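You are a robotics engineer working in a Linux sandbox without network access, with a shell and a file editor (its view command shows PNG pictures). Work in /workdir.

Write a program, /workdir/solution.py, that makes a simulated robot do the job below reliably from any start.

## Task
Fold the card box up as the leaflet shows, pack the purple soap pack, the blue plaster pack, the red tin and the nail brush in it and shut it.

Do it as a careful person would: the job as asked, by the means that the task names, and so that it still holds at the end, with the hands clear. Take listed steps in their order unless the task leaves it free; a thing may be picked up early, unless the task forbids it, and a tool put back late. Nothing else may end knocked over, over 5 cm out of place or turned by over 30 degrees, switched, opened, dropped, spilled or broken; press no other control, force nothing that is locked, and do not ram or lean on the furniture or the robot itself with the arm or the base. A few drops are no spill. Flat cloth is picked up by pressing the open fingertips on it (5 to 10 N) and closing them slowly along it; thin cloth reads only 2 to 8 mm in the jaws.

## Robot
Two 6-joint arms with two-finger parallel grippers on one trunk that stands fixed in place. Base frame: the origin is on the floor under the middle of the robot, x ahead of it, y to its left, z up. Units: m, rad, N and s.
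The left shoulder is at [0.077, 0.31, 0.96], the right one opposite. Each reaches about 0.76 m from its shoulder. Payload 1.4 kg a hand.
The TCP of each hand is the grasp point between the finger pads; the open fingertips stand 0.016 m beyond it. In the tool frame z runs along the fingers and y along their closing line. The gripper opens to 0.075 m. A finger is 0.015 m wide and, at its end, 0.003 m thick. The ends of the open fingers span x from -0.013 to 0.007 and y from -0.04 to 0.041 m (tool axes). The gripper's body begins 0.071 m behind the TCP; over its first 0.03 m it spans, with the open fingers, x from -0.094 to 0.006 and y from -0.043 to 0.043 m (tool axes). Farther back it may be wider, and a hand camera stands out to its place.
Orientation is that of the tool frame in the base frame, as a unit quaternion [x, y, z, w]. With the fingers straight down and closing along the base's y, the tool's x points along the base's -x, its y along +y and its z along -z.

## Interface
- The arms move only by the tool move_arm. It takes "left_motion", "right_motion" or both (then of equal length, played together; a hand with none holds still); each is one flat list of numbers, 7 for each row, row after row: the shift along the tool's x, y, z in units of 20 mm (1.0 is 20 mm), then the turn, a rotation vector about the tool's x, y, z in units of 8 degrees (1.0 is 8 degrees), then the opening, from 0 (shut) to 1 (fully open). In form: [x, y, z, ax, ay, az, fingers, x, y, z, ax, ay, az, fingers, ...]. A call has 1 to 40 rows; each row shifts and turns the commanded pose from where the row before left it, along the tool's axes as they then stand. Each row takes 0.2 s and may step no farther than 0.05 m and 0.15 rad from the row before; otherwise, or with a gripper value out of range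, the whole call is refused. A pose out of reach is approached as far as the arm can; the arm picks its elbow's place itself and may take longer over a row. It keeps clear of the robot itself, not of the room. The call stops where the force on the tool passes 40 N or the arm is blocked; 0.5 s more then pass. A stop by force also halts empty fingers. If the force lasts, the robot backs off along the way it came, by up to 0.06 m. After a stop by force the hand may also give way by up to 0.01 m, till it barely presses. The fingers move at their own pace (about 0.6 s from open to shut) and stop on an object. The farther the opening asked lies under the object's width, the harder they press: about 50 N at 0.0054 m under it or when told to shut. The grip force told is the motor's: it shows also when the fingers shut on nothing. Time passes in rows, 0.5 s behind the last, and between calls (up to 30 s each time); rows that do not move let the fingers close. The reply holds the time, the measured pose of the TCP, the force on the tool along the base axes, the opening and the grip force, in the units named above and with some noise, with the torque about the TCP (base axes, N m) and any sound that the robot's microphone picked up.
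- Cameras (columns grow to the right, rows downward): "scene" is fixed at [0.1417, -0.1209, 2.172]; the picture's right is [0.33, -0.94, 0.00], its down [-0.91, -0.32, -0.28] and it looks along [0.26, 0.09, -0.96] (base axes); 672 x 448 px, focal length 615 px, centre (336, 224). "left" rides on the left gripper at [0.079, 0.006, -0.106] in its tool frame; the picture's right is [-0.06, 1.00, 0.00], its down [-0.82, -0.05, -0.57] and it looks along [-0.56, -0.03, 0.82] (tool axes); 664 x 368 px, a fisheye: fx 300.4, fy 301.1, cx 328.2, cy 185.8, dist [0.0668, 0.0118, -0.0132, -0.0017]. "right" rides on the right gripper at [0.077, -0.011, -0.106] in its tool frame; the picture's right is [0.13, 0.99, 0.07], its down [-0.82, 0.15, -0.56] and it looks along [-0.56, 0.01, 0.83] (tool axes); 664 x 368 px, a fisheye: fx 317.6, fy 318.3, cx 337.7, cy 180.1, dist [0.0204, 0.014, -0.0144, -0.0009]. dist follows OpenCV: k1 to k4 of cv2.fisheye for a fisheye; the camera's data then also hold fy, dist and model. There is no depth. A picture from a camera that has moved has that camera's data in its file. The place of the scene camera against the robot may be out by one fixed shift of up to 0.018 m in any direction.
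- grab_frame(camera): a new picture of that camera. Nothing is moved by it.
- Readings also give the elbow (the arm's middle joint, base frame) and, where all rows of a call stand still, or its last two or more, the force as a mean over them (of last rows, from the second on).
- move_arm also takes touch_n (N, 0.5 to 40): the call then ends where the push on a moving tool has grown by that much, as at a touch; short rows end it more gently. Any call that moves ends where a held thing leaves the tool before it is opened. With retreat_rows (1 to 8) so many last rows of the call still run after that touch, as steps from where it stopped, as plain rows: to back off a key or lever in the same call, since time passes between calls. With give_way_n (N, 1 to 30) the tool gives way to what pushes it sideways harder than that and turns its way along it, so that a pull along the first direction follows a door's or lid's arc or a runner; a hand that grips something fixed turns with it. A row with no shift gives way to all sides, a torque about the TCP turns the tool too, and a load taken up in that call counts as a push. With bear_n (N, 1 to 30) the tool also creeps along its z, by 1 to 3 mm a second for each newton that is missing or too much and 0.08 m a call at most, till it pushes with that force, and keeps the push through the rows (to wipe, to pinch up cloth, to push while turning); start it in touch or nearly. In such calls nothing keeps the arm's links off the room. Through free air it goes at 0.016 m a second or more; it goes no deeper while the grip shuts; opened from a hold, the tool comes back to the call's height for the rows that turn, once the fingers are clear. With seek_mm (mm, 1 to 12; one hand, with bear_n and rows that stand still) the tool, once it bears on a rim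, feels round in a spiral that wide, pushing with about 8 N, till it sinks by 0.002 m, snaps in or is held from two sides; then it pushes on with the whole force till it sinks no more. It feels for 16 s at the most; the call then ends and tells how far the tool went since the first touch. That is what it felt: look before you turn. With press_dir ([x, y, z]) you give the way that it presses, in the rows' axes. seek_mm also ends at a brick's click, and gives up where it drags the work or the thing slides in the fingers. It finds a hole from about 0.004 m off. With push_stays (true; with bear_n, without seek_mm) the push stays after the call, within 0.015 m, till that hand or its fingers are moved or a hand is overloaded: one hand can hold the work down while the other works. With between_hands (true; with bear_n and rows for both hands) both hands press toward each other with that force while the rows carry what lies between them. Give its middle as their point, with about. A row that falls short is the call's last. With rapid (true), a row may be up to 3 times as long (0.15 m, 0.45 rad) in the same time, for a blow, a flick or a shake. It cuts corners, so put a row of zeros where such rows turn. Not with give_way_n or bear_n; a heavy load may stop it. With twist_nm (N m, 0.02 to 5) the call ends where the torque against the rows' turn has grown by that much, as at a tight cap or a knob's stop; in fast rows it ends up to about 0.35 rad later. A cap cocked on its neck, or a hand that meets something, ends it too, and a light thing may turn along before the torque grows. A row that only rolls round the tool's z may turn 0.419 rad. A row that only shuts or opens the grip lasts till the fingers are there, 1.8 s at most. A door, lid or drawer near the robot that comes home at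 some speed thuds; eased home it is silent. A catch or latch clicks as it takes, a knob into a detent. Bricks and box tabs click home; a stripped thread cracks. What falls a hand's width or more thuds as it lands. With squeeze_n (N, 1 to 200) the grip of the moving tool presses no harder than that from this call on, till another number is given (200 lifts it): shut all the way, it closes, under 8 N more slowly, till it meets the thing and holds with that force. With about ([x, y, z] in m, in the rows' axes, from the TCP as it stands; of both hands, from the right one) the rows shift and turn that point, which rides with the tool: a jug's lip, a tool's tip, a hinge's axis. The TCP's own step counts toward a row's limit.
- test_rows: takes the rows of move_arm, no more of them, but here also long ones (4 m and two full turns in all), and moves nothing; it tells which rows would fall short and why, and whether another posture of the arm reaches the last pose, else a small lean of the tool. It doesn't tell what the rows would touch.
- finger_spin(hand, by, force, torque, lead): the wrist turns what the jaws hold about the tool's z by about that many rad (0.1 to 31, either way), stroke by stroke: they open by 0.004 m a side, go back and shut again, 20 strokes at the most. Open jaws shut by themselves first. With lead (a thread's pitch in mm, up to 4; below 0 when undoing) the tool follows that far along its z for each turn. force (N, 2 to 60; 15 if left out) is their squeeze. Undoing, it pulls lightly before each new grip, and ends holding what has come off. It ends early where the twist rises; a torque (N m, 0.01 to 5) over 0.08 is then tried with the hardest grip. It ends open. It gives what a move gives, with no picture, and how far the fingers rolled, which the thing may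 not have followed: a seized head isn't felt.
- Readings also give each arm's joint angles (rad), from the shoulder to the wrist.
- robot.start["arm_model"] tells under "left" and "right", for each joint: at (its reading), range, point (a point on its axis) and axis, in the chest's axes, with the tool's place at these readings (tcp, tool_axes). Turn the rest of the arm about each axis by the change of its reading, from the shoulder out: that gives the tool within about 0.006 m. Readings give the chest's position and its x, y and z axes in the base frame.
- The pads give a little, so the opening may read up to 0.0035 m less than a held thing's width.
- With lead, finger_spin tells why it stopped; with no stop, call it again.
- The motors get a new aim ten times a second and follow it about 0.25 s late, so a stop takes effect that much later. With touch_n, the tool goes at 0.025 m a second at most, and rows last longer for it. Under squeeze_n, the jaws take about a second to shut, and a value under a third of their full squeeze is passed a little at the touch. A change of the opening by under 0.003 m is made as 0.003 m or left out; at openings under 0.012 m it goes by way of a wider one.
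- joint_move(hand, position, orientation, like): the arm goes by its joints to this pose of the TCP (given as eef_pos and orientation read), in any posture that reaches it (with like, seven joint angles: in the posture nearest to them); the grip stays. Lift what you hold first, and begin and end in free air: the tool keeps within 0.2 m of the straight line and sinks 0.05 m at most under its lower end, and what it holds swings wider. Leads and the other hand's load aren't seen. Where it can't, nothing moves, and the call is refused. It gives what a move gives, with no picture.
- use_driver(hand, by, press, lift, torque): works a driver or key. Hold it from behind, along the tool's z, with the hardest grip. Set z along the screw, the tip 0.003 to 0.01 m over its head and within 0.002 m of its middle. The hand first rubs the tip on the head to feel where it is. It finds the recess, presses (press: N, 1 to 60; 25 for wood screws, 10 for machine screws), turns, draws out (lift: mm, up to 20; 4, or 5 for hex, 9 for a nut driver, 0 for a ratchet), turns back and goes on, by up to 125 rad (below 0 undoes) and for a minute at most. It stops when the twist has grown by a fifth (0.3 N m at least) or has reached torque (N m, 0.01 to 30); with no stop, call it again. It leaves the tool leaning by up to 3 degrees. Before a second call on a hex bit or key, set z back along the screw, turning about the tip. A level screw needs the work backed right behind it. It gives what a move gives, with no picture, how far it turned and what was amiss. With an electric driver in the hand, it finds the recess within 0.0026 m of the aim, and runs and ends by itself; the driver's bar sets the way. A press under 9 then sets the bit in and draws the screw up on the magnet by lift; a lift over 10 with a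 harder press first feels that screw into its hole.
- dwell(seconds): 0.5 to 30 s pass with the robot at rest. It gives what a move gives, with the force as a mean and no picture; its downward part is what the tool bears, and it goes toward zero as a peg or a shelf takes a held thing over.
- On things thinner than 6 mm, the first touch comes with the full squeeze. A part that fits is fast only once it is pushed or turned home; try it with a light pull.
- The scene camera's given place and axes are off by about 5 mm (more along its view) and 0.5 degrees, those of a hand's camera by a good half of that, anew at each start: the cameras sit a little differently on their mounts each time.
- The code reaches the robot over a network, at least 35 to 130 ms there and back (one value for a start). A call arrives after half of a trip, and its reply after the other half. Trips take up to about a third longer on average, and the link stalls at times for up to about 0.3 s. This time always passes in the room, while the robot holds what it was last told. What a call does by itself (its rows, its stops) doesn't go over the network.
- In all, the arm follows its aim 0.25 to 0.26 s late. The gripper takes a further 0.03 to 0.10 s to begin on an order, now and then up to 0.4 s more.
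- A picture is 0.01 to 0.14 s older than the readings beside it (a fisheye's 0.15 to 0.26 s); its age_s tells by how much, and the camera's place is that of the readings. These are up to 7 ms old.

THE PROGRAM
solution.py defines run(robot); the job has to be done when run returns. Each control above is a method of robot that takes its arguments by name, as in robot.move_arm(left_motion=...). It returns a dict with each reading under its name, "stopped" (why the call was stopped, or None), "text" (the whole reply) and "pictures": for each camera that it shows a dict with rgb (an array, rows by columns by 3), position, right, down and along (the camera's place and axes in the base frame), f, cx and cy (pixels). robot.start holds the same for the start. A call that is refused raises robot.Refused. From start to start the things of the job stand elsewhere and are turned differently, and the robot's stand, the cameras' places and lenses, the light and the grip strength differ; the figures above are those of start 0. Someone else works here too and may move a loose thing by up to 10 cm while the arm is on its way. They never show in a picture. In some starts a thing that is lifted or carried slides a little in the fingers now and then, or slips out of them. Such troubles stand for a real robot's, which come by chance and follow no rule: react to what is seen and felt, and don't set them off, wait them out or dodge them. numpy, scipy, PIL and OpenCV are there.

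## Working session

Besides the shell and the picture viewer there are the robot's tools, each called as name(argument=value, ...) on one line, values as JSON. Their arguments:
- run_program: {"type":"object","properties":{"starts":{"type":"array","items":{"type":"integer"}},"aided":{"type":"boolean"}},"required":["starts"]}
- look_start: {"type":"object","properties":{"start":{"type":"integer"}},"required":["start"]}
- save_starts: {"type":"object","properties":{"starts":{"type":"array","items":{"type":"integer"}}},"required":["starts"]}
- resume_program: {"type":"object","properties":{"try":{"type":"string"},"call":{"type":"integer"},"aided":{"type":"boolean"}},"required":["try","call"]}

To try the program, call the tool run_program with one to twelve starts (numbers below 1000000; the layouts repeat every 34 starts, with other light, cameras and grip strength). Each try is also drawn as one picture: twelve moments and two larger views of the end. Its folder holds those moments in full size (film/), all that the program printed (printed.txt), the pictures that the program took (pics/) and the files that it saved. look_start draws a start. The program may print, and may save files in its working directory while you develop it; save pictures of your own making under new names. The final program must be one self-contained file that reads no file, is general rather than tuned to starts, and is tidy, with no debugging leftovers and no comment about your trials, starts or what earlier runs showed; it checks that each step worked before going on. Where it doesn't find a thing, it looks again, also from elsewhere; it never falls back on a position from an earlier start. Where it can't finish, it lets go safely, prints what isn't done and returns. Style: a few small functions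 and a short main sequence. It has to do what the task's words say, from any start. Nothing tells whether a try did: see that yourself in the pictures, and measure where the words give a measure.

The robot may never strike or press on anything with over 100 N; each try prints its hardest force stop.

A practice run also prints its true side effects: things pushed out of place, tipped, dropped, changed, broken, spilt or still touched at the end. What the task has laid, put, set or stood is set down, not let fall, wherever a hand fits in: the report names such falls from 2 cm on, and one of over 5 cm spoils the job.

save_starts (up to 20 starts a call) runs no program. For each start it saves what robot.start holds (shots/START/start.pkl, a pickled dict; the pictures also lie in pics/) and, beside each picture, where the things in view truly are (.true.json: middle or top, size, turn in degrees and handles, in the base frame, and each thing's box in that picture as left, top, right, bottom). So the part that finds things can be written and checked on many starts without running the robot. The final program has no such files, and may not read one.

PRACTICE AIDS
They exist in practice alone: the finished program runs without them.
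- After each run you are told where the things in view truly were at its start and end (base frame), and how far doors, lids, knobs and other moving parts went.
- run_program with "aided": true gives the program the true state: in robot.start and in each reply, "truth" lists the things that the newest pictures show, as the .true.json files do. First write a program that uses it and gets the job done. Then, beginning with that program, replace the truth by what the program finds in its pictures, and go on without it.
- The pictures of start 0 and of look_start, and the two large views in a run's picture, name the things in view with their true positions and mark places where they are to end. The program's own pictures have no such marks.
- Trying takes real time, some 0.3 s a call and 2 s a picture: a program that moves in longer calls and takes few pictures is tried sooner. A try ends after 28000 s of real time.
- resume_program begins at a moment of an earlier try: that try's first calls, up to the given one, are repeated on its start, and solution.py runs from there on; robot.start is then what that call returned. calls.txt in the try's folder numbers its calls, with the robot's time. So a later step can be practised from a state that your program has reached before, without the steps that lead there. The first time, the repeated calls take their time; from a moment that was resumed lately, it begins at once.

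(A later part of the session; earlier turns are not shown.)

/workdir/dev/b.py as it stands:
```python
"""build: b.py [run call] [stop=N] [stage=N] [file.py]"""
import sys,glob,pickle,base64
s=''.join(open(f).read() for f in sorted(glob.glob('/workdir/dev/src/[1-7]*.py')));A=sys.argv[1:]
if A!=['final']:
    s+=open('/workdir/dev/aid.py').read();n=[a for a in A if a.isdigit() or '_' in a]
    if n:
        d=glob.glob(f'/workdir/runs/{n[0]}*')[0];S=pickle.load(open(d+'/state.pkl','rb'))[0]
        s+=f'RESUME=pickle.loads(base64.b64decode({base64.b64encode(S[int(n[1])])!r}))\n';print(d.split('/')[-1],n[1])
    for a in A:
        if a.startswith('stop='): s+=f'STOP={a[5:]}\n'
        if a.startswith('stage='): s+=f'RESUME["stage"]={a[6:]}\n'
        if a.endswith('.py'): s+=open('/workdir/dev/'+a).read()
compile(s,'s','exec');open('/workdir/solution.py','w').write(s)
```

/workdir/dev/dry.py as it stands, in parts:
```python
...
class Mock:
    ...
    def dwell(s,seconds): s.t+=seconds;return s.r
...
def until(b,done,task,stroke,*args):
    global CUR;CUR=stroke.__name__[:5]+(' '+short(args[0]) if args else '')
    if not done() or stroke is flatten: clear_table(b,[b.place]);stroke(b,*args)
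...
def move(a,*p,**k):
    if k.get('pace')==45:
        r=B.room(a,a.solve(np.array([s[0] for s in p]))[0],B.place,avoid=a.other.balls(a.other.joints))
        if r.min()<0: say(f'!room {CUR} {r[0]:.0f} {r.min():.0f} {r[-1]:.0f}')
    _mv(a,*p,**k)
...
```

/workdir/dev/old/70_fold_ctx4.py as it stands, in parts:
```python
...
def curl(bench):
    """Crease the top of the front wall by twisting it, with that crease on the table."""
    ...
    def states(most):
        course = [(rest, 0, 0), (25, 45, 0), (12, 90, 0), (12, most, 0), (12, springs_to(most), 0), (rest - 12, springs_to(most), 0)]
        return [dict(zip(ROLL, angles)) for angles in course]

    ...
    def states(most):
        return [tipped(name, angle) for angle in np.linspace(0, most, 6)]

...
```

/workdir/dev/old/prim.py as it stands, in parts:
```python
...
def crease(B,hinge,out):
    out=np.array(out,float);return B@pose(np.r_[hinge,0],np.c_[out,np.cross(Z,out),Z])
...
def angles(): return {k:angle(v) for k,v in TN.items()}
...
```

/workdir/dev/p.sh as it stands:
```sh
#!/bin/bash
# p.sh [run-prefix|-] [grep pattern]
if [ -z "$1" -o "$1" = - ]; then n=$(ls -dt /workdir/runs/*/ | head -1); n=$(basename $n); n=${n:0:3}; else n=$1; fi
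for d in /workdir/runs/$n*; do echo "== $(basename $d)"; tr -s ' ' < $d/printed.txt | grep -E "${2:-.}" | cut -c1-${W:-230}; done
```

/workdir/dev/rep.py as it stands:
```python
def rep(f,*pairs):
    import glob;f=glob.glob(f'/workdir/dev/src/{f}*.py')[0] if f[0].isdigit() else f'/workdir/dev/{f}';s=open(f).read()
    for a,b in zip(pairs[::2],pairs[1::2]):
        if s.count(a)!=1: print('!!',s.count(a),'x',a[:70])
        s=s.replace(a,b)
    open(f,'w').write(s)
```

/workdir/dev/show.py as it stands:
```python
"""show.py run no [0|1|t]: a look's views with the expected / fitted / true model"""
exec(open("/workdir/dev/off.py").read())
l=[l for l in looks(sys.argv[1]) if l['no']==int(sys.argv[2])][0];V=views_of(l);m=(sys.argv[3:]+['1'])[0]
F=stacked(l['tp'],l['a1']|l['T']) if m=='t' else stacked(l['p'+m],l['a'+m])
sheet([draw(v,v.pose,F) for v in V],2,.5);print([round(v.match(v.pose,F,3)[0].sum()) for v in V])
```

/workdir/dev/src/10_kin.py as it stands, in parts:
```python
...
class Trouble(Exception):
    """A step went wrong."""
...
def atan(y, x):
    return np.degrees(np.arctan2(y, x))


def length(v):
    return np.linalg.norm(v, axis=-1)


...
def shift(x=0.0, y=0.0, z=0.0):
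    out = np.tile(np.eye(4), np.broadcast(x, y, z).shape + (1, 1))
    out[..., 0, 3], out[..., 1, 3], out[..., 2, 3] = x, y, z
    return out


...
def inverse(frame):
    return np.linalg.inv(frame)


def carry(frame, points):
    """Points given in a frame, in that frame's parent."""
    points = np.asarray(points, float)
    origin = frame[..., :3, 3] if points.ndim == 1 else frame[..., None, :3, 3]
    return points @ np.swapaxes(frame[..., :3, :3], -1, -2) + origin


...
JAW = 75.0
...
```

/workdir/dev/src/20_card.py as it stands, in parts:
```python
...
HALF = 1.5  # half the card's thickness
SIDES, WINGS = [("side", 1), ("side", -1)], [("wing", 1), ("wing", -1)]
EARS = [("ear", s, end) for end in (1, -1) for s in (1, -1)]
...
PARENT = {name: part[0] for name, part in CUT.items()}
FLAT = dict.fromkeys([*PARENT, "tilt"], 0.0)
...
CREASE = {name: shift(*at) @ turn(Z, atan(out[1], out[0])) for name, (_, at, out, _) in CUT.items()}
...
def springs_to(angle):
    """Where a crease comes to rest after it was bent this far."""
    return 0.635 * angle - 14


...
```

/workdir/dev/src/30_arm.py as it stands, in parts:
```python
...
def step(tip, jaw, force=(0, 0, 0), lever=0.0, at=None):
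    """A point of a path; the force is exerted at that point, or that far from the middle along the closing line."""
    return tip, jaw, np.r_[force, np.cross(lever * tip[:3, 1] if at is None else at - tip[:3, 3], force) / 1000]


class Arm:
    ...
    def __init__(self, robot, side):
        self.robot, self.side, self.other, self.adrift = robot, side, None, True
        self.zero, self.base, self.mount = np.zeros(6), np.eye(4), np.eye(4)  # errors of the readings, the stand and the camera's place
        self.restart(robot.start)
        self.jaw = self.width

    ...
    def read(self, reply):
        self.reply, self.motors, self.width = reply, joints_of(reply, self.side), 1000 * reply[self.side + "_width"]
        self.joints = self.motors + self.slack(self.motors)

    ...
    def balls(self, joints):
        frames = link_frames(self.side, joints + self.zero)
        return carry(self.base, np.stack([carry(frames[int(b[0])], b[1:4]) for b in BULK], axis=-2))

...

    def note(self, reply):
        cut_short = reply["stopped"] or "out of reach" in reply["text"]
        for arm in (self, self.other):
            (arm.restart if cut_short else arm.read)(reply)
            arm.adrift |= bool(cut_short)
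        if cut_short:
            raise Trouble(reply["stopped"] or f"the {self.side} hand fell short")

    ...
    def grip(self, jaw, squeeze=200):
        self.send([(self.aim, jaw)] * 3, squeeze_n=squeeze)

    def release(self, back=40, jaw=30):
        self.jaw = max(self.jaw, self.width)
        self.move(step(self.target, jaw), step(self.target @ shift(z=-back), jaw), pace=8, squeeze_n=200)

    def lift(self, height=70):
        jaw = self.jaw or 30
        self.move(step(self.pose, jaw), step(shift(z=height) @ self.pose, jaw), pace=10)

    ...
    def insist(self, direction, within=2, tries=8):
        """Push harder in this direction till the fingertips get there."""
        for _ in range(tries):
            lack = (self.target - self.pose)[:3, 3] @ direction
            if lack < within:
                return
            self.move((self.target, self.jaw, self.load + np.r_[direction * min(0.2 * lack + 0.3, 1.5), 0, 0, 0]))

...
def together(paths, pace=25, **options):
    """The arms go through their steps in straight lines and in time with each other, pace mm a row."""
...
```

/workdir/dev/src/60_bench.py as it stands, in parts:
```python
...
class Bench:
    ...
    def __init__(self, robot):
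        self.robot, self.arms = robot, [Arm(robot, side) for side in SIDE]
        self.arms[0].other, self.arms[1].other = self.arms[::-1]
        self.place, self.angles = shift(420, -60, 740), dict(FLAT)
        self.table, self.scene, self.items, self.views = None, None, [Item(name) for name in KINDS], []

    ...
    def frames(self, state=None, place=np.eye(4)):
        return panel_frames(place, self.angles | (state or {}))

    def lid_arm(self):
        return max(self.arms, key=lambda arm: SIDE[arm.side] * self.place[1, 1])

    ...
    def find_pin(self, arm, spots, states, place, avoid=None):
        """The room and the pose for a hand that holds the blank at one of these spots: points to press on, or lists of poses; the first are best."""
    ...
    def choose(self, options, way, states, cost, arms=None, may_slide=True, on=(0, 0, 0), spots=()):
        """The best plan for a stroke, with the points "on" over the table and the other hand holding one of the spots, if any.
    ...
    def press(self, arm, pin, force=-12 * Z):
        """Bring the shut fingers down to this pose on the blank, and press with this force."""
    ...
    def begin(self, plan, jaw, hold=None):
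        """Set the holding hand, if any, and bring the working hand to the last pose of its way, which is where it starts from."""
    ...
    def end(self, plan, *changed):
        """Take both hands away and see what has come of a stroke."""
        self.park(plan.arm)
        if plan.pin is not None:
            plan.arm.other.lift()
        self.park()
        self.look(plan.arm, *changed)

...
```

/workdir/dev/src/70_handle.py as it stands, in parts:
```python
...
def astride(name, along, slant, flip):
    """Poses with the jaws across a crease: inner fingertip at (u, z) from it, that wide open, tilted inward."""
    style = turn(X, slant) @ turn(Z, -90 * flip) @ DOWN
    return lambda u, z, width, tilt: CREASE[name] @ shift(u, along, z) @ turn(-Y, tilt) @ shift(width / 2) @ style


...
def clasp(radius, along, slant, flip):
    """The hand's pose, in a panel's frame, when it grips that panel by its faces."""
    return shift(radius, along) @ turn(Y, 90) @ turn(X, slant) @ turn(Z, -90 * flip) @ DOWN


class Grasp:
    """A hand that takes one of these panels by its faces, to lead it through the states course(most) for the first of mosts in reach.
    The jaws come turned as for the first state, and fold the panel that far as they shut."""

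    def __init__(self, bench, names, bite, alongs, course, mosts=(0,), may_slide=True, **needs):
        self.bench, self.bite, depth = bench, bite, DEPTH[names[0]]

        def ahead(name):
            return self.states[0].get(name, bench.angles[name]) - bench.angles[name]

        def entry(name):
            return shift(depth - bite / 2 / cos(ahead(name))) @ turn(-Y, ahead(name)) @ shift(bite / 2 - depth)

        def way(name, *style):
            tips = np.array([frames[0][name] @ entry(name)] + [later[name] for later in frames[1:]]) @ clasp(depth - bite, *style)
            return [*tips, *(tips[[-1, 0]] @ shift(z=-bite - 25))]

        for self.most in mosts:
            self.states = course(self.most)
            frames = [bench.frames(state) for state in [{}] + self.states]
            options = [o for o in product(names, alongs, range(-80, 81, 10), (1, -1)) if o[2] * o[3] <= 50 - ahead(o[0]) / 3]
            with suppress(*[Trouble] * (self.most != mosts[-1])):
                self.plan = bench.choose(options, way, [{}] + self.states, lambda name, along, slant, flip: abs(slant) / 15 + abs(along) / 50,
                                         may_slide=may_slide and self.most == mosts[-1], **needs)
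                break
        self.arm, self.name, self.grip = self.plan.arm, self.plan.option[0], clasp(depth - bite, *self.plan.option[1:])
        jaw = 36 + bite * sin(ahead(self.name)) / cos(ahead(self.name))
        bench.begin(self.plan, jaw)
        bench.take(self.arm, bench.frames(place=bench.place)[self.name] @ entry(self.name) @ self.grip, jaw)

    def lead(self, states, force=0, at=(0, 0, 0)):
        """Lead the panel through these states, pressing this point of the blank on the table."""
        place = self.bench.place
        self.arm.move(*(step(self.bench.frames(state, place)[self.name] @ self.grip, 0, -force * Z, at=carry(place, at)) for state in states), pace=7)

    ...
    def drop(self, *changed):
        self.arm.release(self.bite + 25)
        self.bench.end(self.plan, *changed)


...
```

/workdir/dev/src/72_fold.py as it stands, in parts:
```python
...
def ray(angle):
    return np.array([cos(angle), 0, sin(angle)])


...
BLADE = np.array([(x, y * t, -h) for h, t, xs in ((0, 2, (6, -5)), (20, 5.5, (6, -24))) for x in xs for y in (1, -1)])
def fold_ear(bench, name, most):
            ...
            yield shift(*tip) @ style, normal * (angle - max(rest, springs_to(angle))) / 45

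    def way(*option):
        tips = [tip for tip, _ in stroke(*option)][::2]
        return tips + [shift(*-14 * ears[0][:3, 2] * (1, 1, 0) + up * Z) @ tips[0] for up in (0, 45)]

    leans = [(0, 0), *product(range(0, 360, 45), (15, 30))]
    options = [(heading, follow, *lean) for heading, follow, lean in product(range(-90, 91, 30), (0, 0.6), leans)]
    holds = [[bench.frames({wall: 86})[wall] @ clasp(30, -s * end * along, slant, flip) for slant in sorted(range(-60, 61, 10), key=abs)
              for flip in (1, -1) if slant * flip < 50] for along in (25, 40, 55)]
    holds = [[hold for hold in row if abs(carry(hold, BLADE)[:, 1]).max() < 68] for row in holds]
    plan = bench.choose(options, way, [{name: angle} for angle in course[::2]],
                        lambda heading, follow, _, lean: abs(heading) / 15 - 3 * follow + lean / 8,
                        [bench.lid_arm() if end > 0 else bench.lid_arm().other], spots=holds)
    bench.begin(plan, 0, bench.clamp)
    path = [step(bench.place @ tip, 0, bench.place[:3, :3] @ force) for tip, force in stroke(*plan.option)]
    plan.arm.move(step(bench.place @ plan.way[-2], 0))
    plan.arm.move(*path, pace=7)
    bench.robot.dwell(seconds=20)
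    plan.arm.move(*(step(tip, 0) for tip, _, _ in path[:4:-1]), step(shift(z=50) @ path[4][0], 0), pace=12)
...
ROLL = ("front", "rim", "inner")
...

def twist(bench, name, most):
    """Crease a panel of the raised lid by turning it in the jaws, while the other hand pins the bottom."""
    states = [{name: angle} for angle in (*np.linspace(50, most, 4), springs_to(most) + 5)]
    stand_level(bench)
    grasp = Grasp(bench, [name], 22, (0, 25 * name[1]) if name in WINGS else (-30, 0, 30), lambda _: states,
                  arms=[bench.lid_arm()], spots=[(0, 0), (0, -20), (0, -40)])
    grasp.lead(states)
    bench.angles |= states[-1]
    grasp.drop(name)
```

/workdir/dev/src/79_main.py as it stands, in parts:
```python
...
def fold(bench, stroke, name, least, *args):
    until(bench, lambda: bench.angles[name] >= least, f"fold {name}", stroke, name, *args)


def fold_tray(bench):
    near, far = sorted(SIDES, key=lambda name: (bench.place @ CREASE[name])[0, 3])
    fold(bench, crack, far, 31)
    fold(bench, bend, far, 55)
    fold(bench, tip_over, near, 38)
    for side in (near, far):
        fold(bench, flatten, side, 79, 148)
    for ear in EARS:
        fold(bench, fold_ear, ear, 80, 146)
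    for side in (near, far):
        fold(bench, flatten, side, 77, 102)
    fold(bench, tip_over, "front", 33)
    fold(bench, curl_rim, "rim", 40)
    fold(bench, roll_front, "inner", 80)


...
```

```bash
cd /workdir; W=160 dev/p.sh 058 | head -24; W=160 dev/p.sh 059 | head -40
```

```text
== 058_start16
CHOSE curl right (-25, 20, -1, 145)
curl #214 box=450,-81/-10 fw=43 wt=1 iw=1 rs=80 rbe=78 rfe=76 ls=81 lbe=85 lfe=82 |r -28,-144,56 e-3,-1,-1 F1,2,-2 w36.0
curl #216 box=454,-74/-10 fw=0 wt=10 iw=76 |r -23,-135,29 e2,5,1 F-1,-1,-6 w2.2
curl #217 fw=16 wt=8 iw=119 ls=86 lfe=101 |r -22,-107,34 e3,11,18 F1,-3,-8 w1.9
curl #219 box=453,-76/-10 fw=28 wt=2 iw=80 ls=81 lfe=84 |r -24,-118,55 e1,3,-1 F-1,0,3 w1.9
release #220 box=453,-78/-11 fw=24 wt=1 iw=71 |r -40,-110,88 e-2,-3,-3 F0,1,3 w30.1
== #221 box=453,-78/-11 fw=24 wt=1 iw=71 rs=80 rbe=78 rfe=76 ls=81 lbe=85 lfe=84
CHOSE roll_front right (0, 0, -1)
CHOSE hold left (0, 35, -25, 0)
roll_front #226 |r -2,-185,32 e-2,-3,-3 F0,1,0 w50.2
roll_front #227 |r -2,-149,31 e-2,-1,-3 F0,0,0 w56.1
roll_front #228 fw=53 wt=2 iw=82 rs=79 rfe=79 |r -2,-110,43 e-2,-4,-4 F0,3,-2 w56.1
roll_front #229 fw=66 wt=5 iw=96 rfe=83 |r -2,-91,41 e-2,-3,-3 F0,2,-3 w56.1
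insist #230 fw=65 |r -2,-90,41 e-2,-1,-2 F0,2,-2 w56.1
roll_front #231 fw=74 iw=97 rfe=96 ls=80 lfe=86 |r -1,-83,41 e-1,-3,1 F-1,2,-5 w56.1
roll_front #232 fw=75 wt=1 iw=103 rs=81 ls=81 lfe=88 |r -2,-77,43 e-2,-4,9 F1,2,-7 w36.0
insist #233 fw=76 wt=2 |r -2,-77,43 e-2,-3,9 F1,3,-8 w36.0
insist #234 |r -2,-76,43 e-2,-3,9 F1,4,-8 w35.7
 >> stopped in row 4 (right hand): the held thing left the tool; the commanded pose is now the measured one
 File "solution.py", line 870, in run
 File "solution.py", line 881, in main
 File "solution.py", line 736, in roll_front
 File "solution.py", line 841, in move
== 059_start16
CHOSE roll_front right (0, 0, -1)
CHOSE hold left (0, 35, -25, 0)
roll_front #228 box=453,-78/-11 fw=24 wt=1 iw=71 rs=80 rbe=78 rfe=76 ls=81 lbe=85 lfe=84 |r -2,-186,31 e-2,-3,-3 F0,1,0 w50.2
roll_front #229 |r -2,-151,30 e-2,-2,-4 F0,1,0 w56.1
roll_front #230 fw=53 wt=2 iw=82 rs=79 rfe=79 |r -2,-109,43 e-2,-3,-4 F0,2,-1 w56.1
roll_front #231 fw=66 wt=5 iw=96 rfe=83 |r -1,-91,40 e-1,-3,-3 F0,2,-3 w56.1
roll_front #232 fw=77 iw=97 rfe=98 ls=80 lfe=87 |r -1,-83,40 e-1,-3,0 F0,2,-5 w56.1
roll_front #233 wt=3 iw=102 rs=82 rfe=97 ls=82 lfe=88 |r -2,-76,42 e-2,-3,8 F1,1,-7 w35.7
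 >> stopped in row 4 (right hand): the held thing left the tool; the commanded pose is now the measured one
roll_front #236 fw=83 wt=7 iw=121 rs=89 rfe=89 ls=89 lfe=89 |r 0,-75,34 e0,-1,4 F0,0,-7 w28.2
 >> stopped in row 4 (right hand): the held thing left the tool; the commanded pose is now the measured one
roll_front #239 fw=90 wt=8 iw=138 rs=90 rfe=90 ls=90 lfe=90 |r -1,-73,29 e-1,2,3 F0,0,-6 w20.5
roll_front #240 wt=23 iw=135 |r -1,-74,28 e-1,2,4 F0,1,-6 w16.1
roll_front #241 fw=91 wt=43 iw=128 |r -1,-78,27 e-1,1,4 F0,2,-4 w16.7
roll_front #243 wt=54 iw=124 |r -1,-79,26 e-1,-1,4 F0,2,-13 w14.6
roll_front #245 wt=57 iw=123 |r 0,-79,27 e0,-1,5 F0,2,-13 w13.9
release #247 fw=78 wt=30 iw=82 rs=88 rfe=88 ls=84 lfe=88 |r -1,-70,58 e-1,-4,-3 F1,1,3 w29.8
== #250 box=453,-78/-11 fw=52 wt=29 iw=81 rs=87 rbe=78 rfe=85 ls=81 lbe=85 lfe=84
END #250 box=453,-78/-11 fw=52 wt=29 iw=81 rs=87 rbe=78 rfe=85 ls=81 lbe=85 lfe=84
 
```

```bash
cd /workdir; ls runs/059_start16 | head; grep -rn "stages = " dev/old/*/ dev/*.py | cut -c1-330; grep -rn -A1 "stages = " dev/old/src1 | cut -c1-250; sed -n 1,140p dev/src/10_kin.py | grep -n -E "^def |^[A-Z_, ]+ =|^from|^import|^class"
```

```text
calls.txt
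film
film.png
log.pkl
pics
printed.txt
solution.py
dev/old/src1/70_fold.py:210:    stages = [(*rest, -55, 0, 0), (70, rest[1], rest[2], -55, 0.7, 0.5), (84, rest[1], rest[2], -45, 0.8, 1.5), (80, 62, 45, -35, -1, 2.5),
dev/old/src2/70_fold.py:210:    stages = [(*rest, -55, 0, 0), (70, rest[1], rest[2], -55, 0.7, 0.5), (84, rest[1], rest[2], -45, 0.8, 1.5), (80, 62, 45, -35, -1, 2.5),
dev/old/src3/72_fold.py:185:        stages = (rest, 0), (25, 45), (15, 90), (15, most), (20, springs_to(most)), (rest - 12, springs_to(most))
dev/old/src3/72_fold.py:199:    stages = [(*rest, -55, 0, 0), (70, rest[1], rest[2], -55, 0.7, 0.5), (84, rest[1], rest[2], -45, 0.8, 1.5), (80, 62, 45, -35, -1, 2.5),
dev/old/src1/70_fold.py:210:    stages = [(*rest, -55, 0, 0), (70, rest[1], rest[2], -55, 0.7, 0.5), (84, rest[1], rest[2], -45, 0.8, 1.5), (80, 62, 45, -35, -1, 2.5),
dev/old/src1/70_fold.py-211-              (78, 68, 57, None, -1, 4), (80, 72, 70, None, -1, 3), (83, 72, 83, None, 0, 0), (86, 72, 96, None, 1, -1), (90, 72, 108, None, 2, -1)]
1:from collections import namedtuple
2:from contextlib import suppress
3:from functools import partial
4:from itertools import product
6:import cv2
7:import numpy as np
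8:from scipy.ndimage import gaussian_filter
9:from scipy.optimize import least_squares
10:from scipy.spatial.transform import Rotation
13:class Trouble(Exception):
19:X, Y, Z = np.eye(3)
20:DOWN = np.diag([-1.0, 1.0, -1.0, 1.0])
23:def sin(degrees):
27:def cos(degrees):
31:def atan(y, x):
35:def length(v):
39:def unit(v):
43:def shift(x=0.0, y=0.0, z=0.0):
49:def turn(axis, degrees):
56:def turn_of(frame):
60:def nudge(move, twist):
64:def inverse(frame):
68:def carry(frame, points):
75:def blend(a, b, share):
80:def between(a, b, count=5):
86:SIDE = {"left": 1, "right": -1}
87:LINKS = [((0, 0, 0), Z), ((20, 0, 0), Y), ((0, 0, 264), Y), ((245, 0, 60), Y), ((0, 0, -74), X), ((0, 0, 0), Z)]
88:LOW = np.array([-148.0, -88, -88, -178, -88, -118])
89:HIGH = np.array([148.0, 118, 85, -1, 88, 118])
90:TIP = shift(z=16)  # the fingertips' frame in the tool frame
91:FLANGE = shift(-44, 0, -166.3) @ DOWN @ TIP
92:LENS = (82, 0, -124)  # about where the hand's camera is
93:JAW = 75.0
94:BULK = np.array(  # the arm as balls (link, centre, radius); the last three are the fingers
102:RADIUS = BULK[:, 4]
105:def joints_of(reply, side):
110:def tip_of(reply, side):
115:def shoulder(side):
119:def link_frames(side, joints):
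128:def solve_joints(side, tips):
```

```bash
cd /workdir/dev; ./py show.py 078 426 t
```

```text
[215, 144, 240]
```

View /workdir/v/m.png

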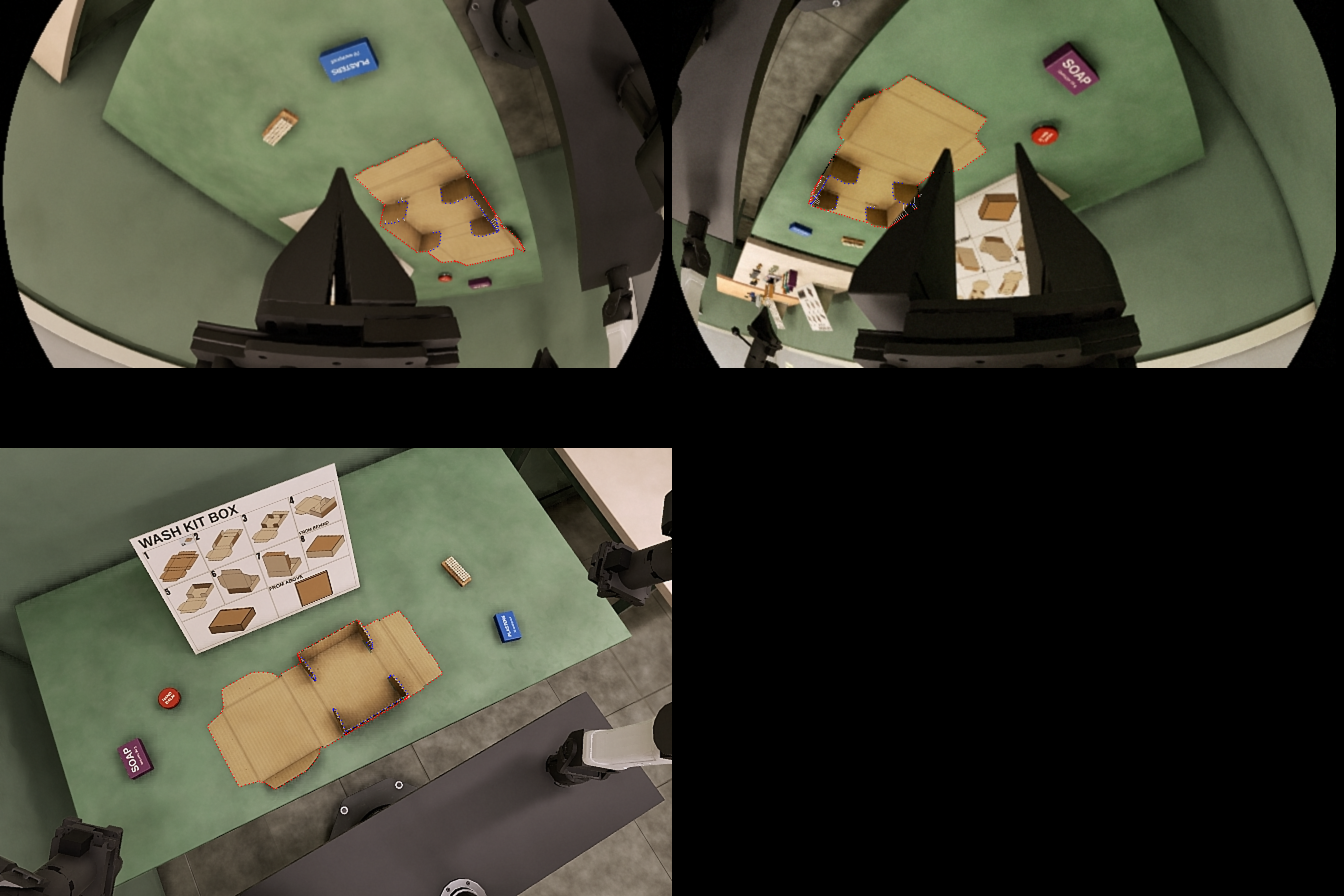

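```bash
cd /workdir/dev; grep -n -A2 "stages = " ../runs/059_start16/solution.py | cut -c1-220; grep -n "carry(face" ../runs/059_start16/solution.py; grep -n "heard" -B1 -A1 ../runs/062_start16/printed.txt | head; python3 - <<'E'
import pickle
L=pickle.load(open('/workdir/runs/062_start16/log.pkl','rb'))
for l in L:
    if 'click' in l['r'].get('text',''): print(l['r'].keys()); print(l['r']['text'][:200])
E
```

```text
718:    stages = [(*rest, -55, 0, 0), (55, 2, rest[2] + 12, -55, 0.7, 0.5), (70, 5, rest[2] + 22, -45, 0.8, 1.5), (80, 7, 98, -35, 0, 2.5),
719-              (80, 12, 113, None, -1, 4), (82, 20, 120, None, -1, 4), (85, 35, 120, None, 0, 4), (88, 50, 118, None, 1, 4), (90, 63, 117, None, 2, 4)]
720-
725:            tip, width = carry(face, (33, 0, -HALF)), 55
26-roll_front #318 box=452,-80/-10t2 wt=78 iw=103 |r -1,-79,1 e1,-2,-1 F0,0,-4 w8.7
27:   >> heard: click, click
28-release #320 box=452,-80/-10 wt=84 iw=95 bw=0 |r -2,-85,38 e-1,-7,-4 F0,1,3 w29.8
dict_keys(['stopped', 'text', 'time_s', 'left_eef_pos', 'left_orientation', 'left_wrist_force', 'left_moment', 'left_width', 'left_grasp_force', 'left_joint angles', 'left_elbow', 'right_eef_pos', 'right_orientation', 'right_wrist_force', 'right_moment', 'right_width', 'right_grasp_force', 'right_joint angles', 'right_elbow', "right joints allow a turn about the tool's z of", 'chest position', 'chest axes', 'heard', 'truth', 'pictures'])
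time_s: 1048.0
left_eef_pos: [0.3471, -0.1339, 0.8028]
left_orientation: [-0.035, 0.93, -0.36, -0.06]
left_wrist_force: [0.8, 2.0, 22.8]
left_moment: [-0.27, 0.13, 0.03]
left_width: 0.0034
left_grasp_
```

```bash
cd /workdir/dev; python3 - <<'E'
import pickle,glob
for d in ('062_start16','078_start84'):
  L=pickle.load(open(f'/workdir/runs/{d}/log.pkl','rb'))
  print({(l['name'],repr(l['r'].get('heard','NOKEY'))) for l in L})
E
grep -h "heard" ../runs/*/printed.txt | sed 's/#[0-9]*//' | sort | uniq -c; grep -n "def curl_rim" src/72_fold.py
```

```text
{('move_arm', "'click, click'"), ('grab_frame', "'NOKEY'"), ('start', "'NOKEY'"), ('joint_move', "'NOKEY'"), ('move_arm', "'NOKEY'")}
{('grab_frame', "'NOKEY'"), ('start', "'NOKEY'"), ('joint_move', "'NOKEY'"), ('dwell', "'NOKEY'"), ('move_arm', "'NOKEY'")}
      1    >>  heard: thud
      1    >> heard: click, click
168:def curl_rim(bench, name):
```

```bash
cd /workdir/dev; cat > /tmp/ed.py <<'E'
from rep import rep
import re
s=open('/workdir/dev/src/72_fold.py').read()
a,b=s.index('def curl_rim'),s.index('def twist')
s=s[:a]+'''def curl(bench, name):
    """Twist the inner wall, which stands out into the air, with the front wall nearly on the table."""
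    rest, foot = bench.angles["front"], CREASE["front"][:3, 3]

    def course(most):
        stages = (rest, bench.angles[name]), (25, 45), (5, 85), (3, most), (10, springs_to(most)), (rest - 15, springs_to(most) + 5)
        return [{"front": low, name: angle} for low, angle in stages]

    grasp = Grasp(bench, [name], 24, (-25, 0, 25), course, (120, 110), on=foot)
    grasp.lead(grasp.states[1:4], 1, foot)
    bench.robot.dwell(seconds=10)
    grasp.lead(grasp.states[4:])
    bench.angles |= grasp.states[-1]
    grasp.drop("front", name)


def roll_front(bench):
    """One finger raises the front wall and rolls it over the ears, then the jaws pinch the two layers together."""
    crease, (front, rim, inner) = CREASE["front"], (bench.angles[part] for part in ROLL)
    stages = [(front, rim, inner, -55, 0, 0), (max(front, 55), rim, inner + 10, -55, 0.7, 0.5), (70, rim, inner + 20, -45, 0.8, 1.5),
              (80, 7, 98, -35, 0, 2.5), (80, 12, 113, None, -1, 4), (82, 20, 120, None, -1, 4), (85, 35, 120, None, 0, 2),
              (88, 50, 118, None, 1, 0), (90, 60, 120, None, 2, -1)]

    def stroke(slant, flip):
        pose = astride("front", 0, slant, flip)
        for *angles, tilt, inward, down in stages:
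            face = inverse(crease) @ bench.frames(dict(zip(ROLL, angles)))["inner"]
            tip, width = carry(face, (33, 0, -HALF)), 55
            if tilt is None:
                span = 22 * ray(angles[0]) + HALF * X - tip
                width, tilt = length(span), min(atan(span[2], span[0]), angles[0] - 90)
            yield pose(tip[0], tip[2], width, tilt), width, crease[:3, :3] @ (-inward, 0, -down)

    def way(*option):
        tips = [point[0] for point in stroke(*option)]
        return tips + [shift(*crease[:3, :3] @ (out, 0, up)) @ tips[0] for out, up in ((35, 0), (55, 50))]

    plan = bench.choose(product((-20, 0, 20), (1, -1)), way, [dict(zip(ROLL, stage)) for stage in stages], lambda slant, flip: abs(slant) / 5,
                        on=[(x, -82, 0) for x in (-60, 60)], spots=[(0, y) for y in (30, 45, 60)])
    bench.begin(plan, 50, partial(bench.press, force=-2 * Y - 12 * Z))
    arm, inward = plan.arm, bench.place[:3, 1]
    arm.move(step(bench.place @ plan.way[-2], 50))
    for k, (tip, width, force) in enumerate(stroke(*plan.option)):
        arm.move(step(bench.place @ tip, width * (width > 12), bench.place[:3, :3] @ force, -plan.option[1] * width / 2), pace=5, squeeze_n=30)
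        if arm.width < 1:
            raise Trouble("the fingers slid off the wall")
        if k > 2:
            arm.insist(inward, 3, 2)
            arm.insist(-inward, 3, 2)
    bench.angles |= dict.fromkeys([*ROLL, *SIDES, *EARS[2:]], 90)
    arm.move(step(arm.pose, 17, 2 * inward))
    arm.move(step(bench.place @ astride("front", 0, *plan.option)(-8, 8, 10, -2), 17, 2 * inward - 4 * Z), pace=5)
    arm.insist(-Z)
    arm.grip(0, 11)
    arm.move(step(arm.pose, 0, -4 * Z))
    seat_tabs(bench, arm)
    bench.end(plan, "front", "inner")


def seat_tabs(bench, holder):
    """The other hand presses on the rolled wall, while this one holds its foot, till the tabs click into the bottom."""
    arm, clicks = holder.other, bench.clicks()
    arm.lift()
    spots = [(x, -77, 55) for x in (-50, 50, -65, 65, -80, 80)]
    bench.press(arm, bench.find_pin(arm, spots, [FLAT], bench.place, holder.balls(holder.joints))[1], -5 * Z)
    for force in (8, 11, 14, 17, 20):
        arm.move(step(arm.target, 2, -force * Z))
    for jaw in (14, 0, 14, 0, 18):
        if bench.clicks() == clicks:
            holder.grip(jaw, 20)
    bench.latched = bench.clicks() > clicks
    arm.lift()
    holder.release(75, JAW)


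'''+s[b:]
open('/workdir/dev/src/72_fold.py','w').write(s)
rep('72',"""    holds = [[bench.frames({wall: 86})[wall] @ clasp(30, -s * end * along, slant, flip) for slant in sorted(range(-60, 61, 10), key=abs)
              for flip in (1, -1) if slant * flip < 50] for along in (25, 40, 55)]
    holds = [[hold for hold in row if abs(carry(hold, BLADE)[:, 1]).max() < 68] for row in holds]
""","""    grips = [[clasp(30, -s * end * along, slant, flip) for slant in sorted(range(-60, 61, 10), key=abs) for flip in (1, -1) if slant * flip < 50]
             for along in (25, 40, 55)]
    holds = [[bench.frames({wall: 86})[wall] @ grip for grip in row if clears_ears(grip)] for row in grips]
""")
rep('70',"""class Grasp:""",'''def clears_ears(grip):
    """Whether fingers that grip a side like this fit between its ears."""
    outline = carry(grip, [(x, 0, -h) for h in range(0, 61, 5) for x in (6, -5 - 0.9 * h)])
    return abs(outline[outline[:, 0] < 55, 1]).max() < 68


class Grasp:''',"""            options = [o for o in product(names, alongs, range(-80, 81, 10), (1, -1)) if o[2] * o[3] <= 50 - ahead(o[0]) / 3]
""","""            options = [o for o in product(names, alongs, range(-80, 81, 10), (1, -1)) if fits(*o)]
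""","""        for self.most in mosts:
""","""        def fits(name, along, slant, flip):
            eared = any(PARENT[ear] == name and bench.angles[ear] > 45 for ear in EARS)
            return slant * flip <= 50 - ahead(name) / 3 and (not eared or clears_ears(clasp(depth - bite, along, slant, flip)))

        for self.most in mosts:
""")
rep('30',"""self.robot, self.side, self.other, self.adrift = robot, side, None, True""","""self.robot, self.side, self.other, self.adrift, self.clicks = robot, side, None, True, 0""",
"""    def note(self, reply):
""","""    def note(self, reply):
        self.clicks += reply.get("heard", "").count("click")
""","""    def release(self, back=40, jaw=30):
""","""    def release(self, back=40, jaw=30):
        if length(self.load[:3]) > 12:
            self.move(step(self.pose, self.jaw))
""")
rep('60',"self.place, self.angles = shift(420, -60, 740), dict(FLAT)","self.place, self.angles, self.latched = shift(420, -60, 740), dict(FLAT), False",
"""    def lid_arm(self):""","""    def clicks(self):
        return sum(arm.clicks for arm in self.arms)

    def lid_arm(self):""")
rep('79',"""    fold(bench, curl_rim, "rim", 40)
    fold(bench, roll_front, "inner", 80)""","""    fold(bench, curl, "inner", 50)
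    until(bench, lambda: bench.latched, "lock the front wall", roll_front)""","""    for side in (near, far):
        fold(bench, flatten, side, 77, 102)
""","""    for side in (near, far):
        fold(bench, flatten, side, 74, 102)
""")
rep('30',"""        if length(self.load[:3]) > 12:
            self.move(step(self.pose, self.jaw))
""","")
E
./py /tmp/ed.py; ./py b.py 078 426 stop=20; V=1 ./py dry.py 16 | tail -32 | cut -c1-120
```

```text
078_start84 426
16 59s robot 1521s calls 340 looks 77 (soap 515,444) [crack s+>400,-120/2] 
 crack s+ l (0, 0, 1, -8) 14  
 crack s+ r (0, 0, -1, -8) 14  
 crack s+ r (-40, 1, 62) 14  
 bend s+ r (('side', 1), 0, 0, 1) 14  [tip_o s->460,-60/2] 
 tip_o s- r (('side', 1), -40, 10, 1) 14  
 tip_o s- r (('side', 1), -20, 10, -1) 14 [-116.6   55.     1.5] 
 flatt s- r (25, -60, 40, 0) 12 [50.   0.   1.5] 
 flatt s+ r (-25, -80, 40, 0) 14 [-50.   40.    1.5] 
 fold_ e++ l (-30, 0, 180, 30) 14 [ 98.7 -25.   29.9] 
 fold_ e-+ l (-30, 0, 90, 15) 13 [-98.7 -25.   29.9] 
 fold_ e+- r (0, 0, 180, 30) 14 [98.7 25.  29.9] [fold_ e-->400,-60/2] 
 fold_ e-- l (('side', -1), 0, 0, -1) 14  
 fold_ e-- r (0, 0, 315, 30) 14 [-98.7  25.   29.9] 
 flatt s- l (-25, 60, 40, 0) 13 [50.   0.   1.5] 
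 flatt s+ r (-25, -40, 40, 0) 14 [-50.    0.    1.5] 
 tip_o front r (('side', -1), 0, 10, 1) 8  
 curl inner r ('inner', -25, 0, -1) 14  
 roll_ r (0, -1) 14 [ 0.  30.   1.5] !room roll_ -11 -11 49 [tip_o back>440,-120/26] 
 tip_o back r (('side', -1), 0, 0, 1) 14  
 tip_o back r (('side', -1), -20, -40, 1) 14  
 twist w+ l (('wing', 1), 0, -60, 1) 14 [0.  0.  1.5] [twist flap>420,-60/-14] 
 twist flap r (('side', -1), 0, 0, 1) 14  
 twist flap l ('flap', 30, -40, 1) 14 [-0.   0.   1.5] 
 flatt w+ l (0, -80, 40, 0) 7 [-50.  170.    1.5] 
 flatt w- l (-15, 60, 40, 0) 12 [ 50.  170.    1.5] 
 shut l (70, -20, 1) 14  
 shut r (35, 0, 60) 14  
 shut r (0, -1) 14 
```

resume_program(try="078_start84", call=426, aided=true)

```text
start 84: the program ran to its end; ended at 1635 s after 363 calls; force stops 0; side effects: none; picture: runs/079_start84/film.png
truly, at the start (base frame, m): card box middle [0.412, -0.129, 0.742], turned 1.0 degrees; purple soap pack middle [0.484, 0.269, 0.752], turned 66.0 degrees; card box inside top [0.412, -0.127, 0.744], turned 1.0 degrees; blue plaster pack middle [0.373, -0.433, 0.75], turned -16.0 degrees; red tin middle [0.596, 0.329, 0.75], turned -70.0 degrees; nail brush middle [0.553, -0.408, 0.752], turned 9.0 degrees; card box wall top middle [0.414, -0.265, 0.742], turned to -0.0 degrees (shut 90.0, open 0.0); card box inner wall middle [0.414, -0.294, 0.742], turned to -0.0 degrees (shut 90.0, open 0.0); card box front wall middle [0.413, -0.236, 0.742], turned to -0.0 degrees (shut 90.0, open 0.0); card box left front ear middle [0.291, -0.238, 0.742], turned to -0.0 degrees (shut 90.0, open 0.0); card box left side middle [0.29, -0.131, 0.742], turned to 0.0 degrees (shut 90.0, open 0.0); card box right front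 ear middle [0.535, -0.235, 0.742], turned to -0.0 degrees (shut 90.0, open 0.0); card box right side middle [0.534, -0.128, 0.742], turned to 0.0 degrees (shut 90.0, open 0.0); card box back wall middle [0.411, -0.022, 0.742], turned to -0.0 degrees (shut 90.0, open 0.0); card box left back ear middle [0.289, -0.024, 0.742], turned to 0.0 degrees (shut 90.0, open 0.0); card box lid flap middle [0.408, 0.178, 0.742], turned to 0.0 degrees (shut 90.0, open 0.0)
truly, at the end (base frame, m): card box middle [0.414, -0.036, 0.743], turned 11.0 degrees; purple soap pack middle [0.509, 0.445, 0.752], turned 1.0 degrees; card box inside top [0.414, -0.034, 0.744], turned 11.0 degrees; blue plaster pack middle [0.373, -0.433, 0.75], turned -16.0 degrees; red tin middle [0.596, 0.329, 0.75], turned -70.0 degrees; nail brush middle [0.553, -0.408, 0.752], turned 9.0 degrees; card box lid flap middle [0.355, 0.265, 0.743], turned to 0.1 degrees (shut 90.0, open 0.0); card box left lid wing middle [0.269, 0.152, 0.756], turned to 43.6 degrees (shut 90.0, open 0.0); card box lid middle [0.374, 0.17, 0.742], turned to 0.0 degrees (shut 90.0, open 0.0); card box right lid wing middle [0.483, 0.194, 0.743], turned to 0.0 degrees (shut 90.0, open 0.0); card box wall top middle [0.436, -0.147, 0.786], turned to 23.4 degrees (shut 90.0, open 0.0); card box left front ear middle [0.363, -0.126, 0.769], turned to 88.7 degrees (shut 90.0, open 0.0); card box inner wall middle [0.432, -0.125, 0.799], turned to 83.0 degrees (shut 90.0, open 0.0)
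truly, parts that move: card box wall top turns from 90 (shut) to 0 (open) degrees: -0 at the start, -3 to 51.7 on the way, 23.4 at the end; card box inner wall turns from 90 (shut) to 0 (open) degrees: -0 at the start, -0 to 138.6 on the way, 83 at the end; card box front wall turns from 90 (shut) to 0 (open) degrees: -0 at the start, -0 to 90.7 on the way, 52.2 at the end; card box left front ear turns from 90 (shut) to 0 (open) degrees: -0 at the start, -13.3 to 155.9 on the way, 88.7 at the end; card box left side turns from 90 (shut) to 0 (open) degrees: 0 at the start, 0 to 92 on the way, 88.1 at the end; card box right front ear turns from 90 (shut) to 0 (open) degrees: -0 at the start, -1.1 to 153.4 on the way, 89.9 at the end; card box right side turns from 90 (shut) to 0 (open) degrees: 0 at the start, 0 to 92.1 on the way, 81.1 at the end; card box back wall turns from 90 (shut) to 0 (open) degrees: -0 at the start, -1.7 to 0.3 on the way, -0 at the end
```

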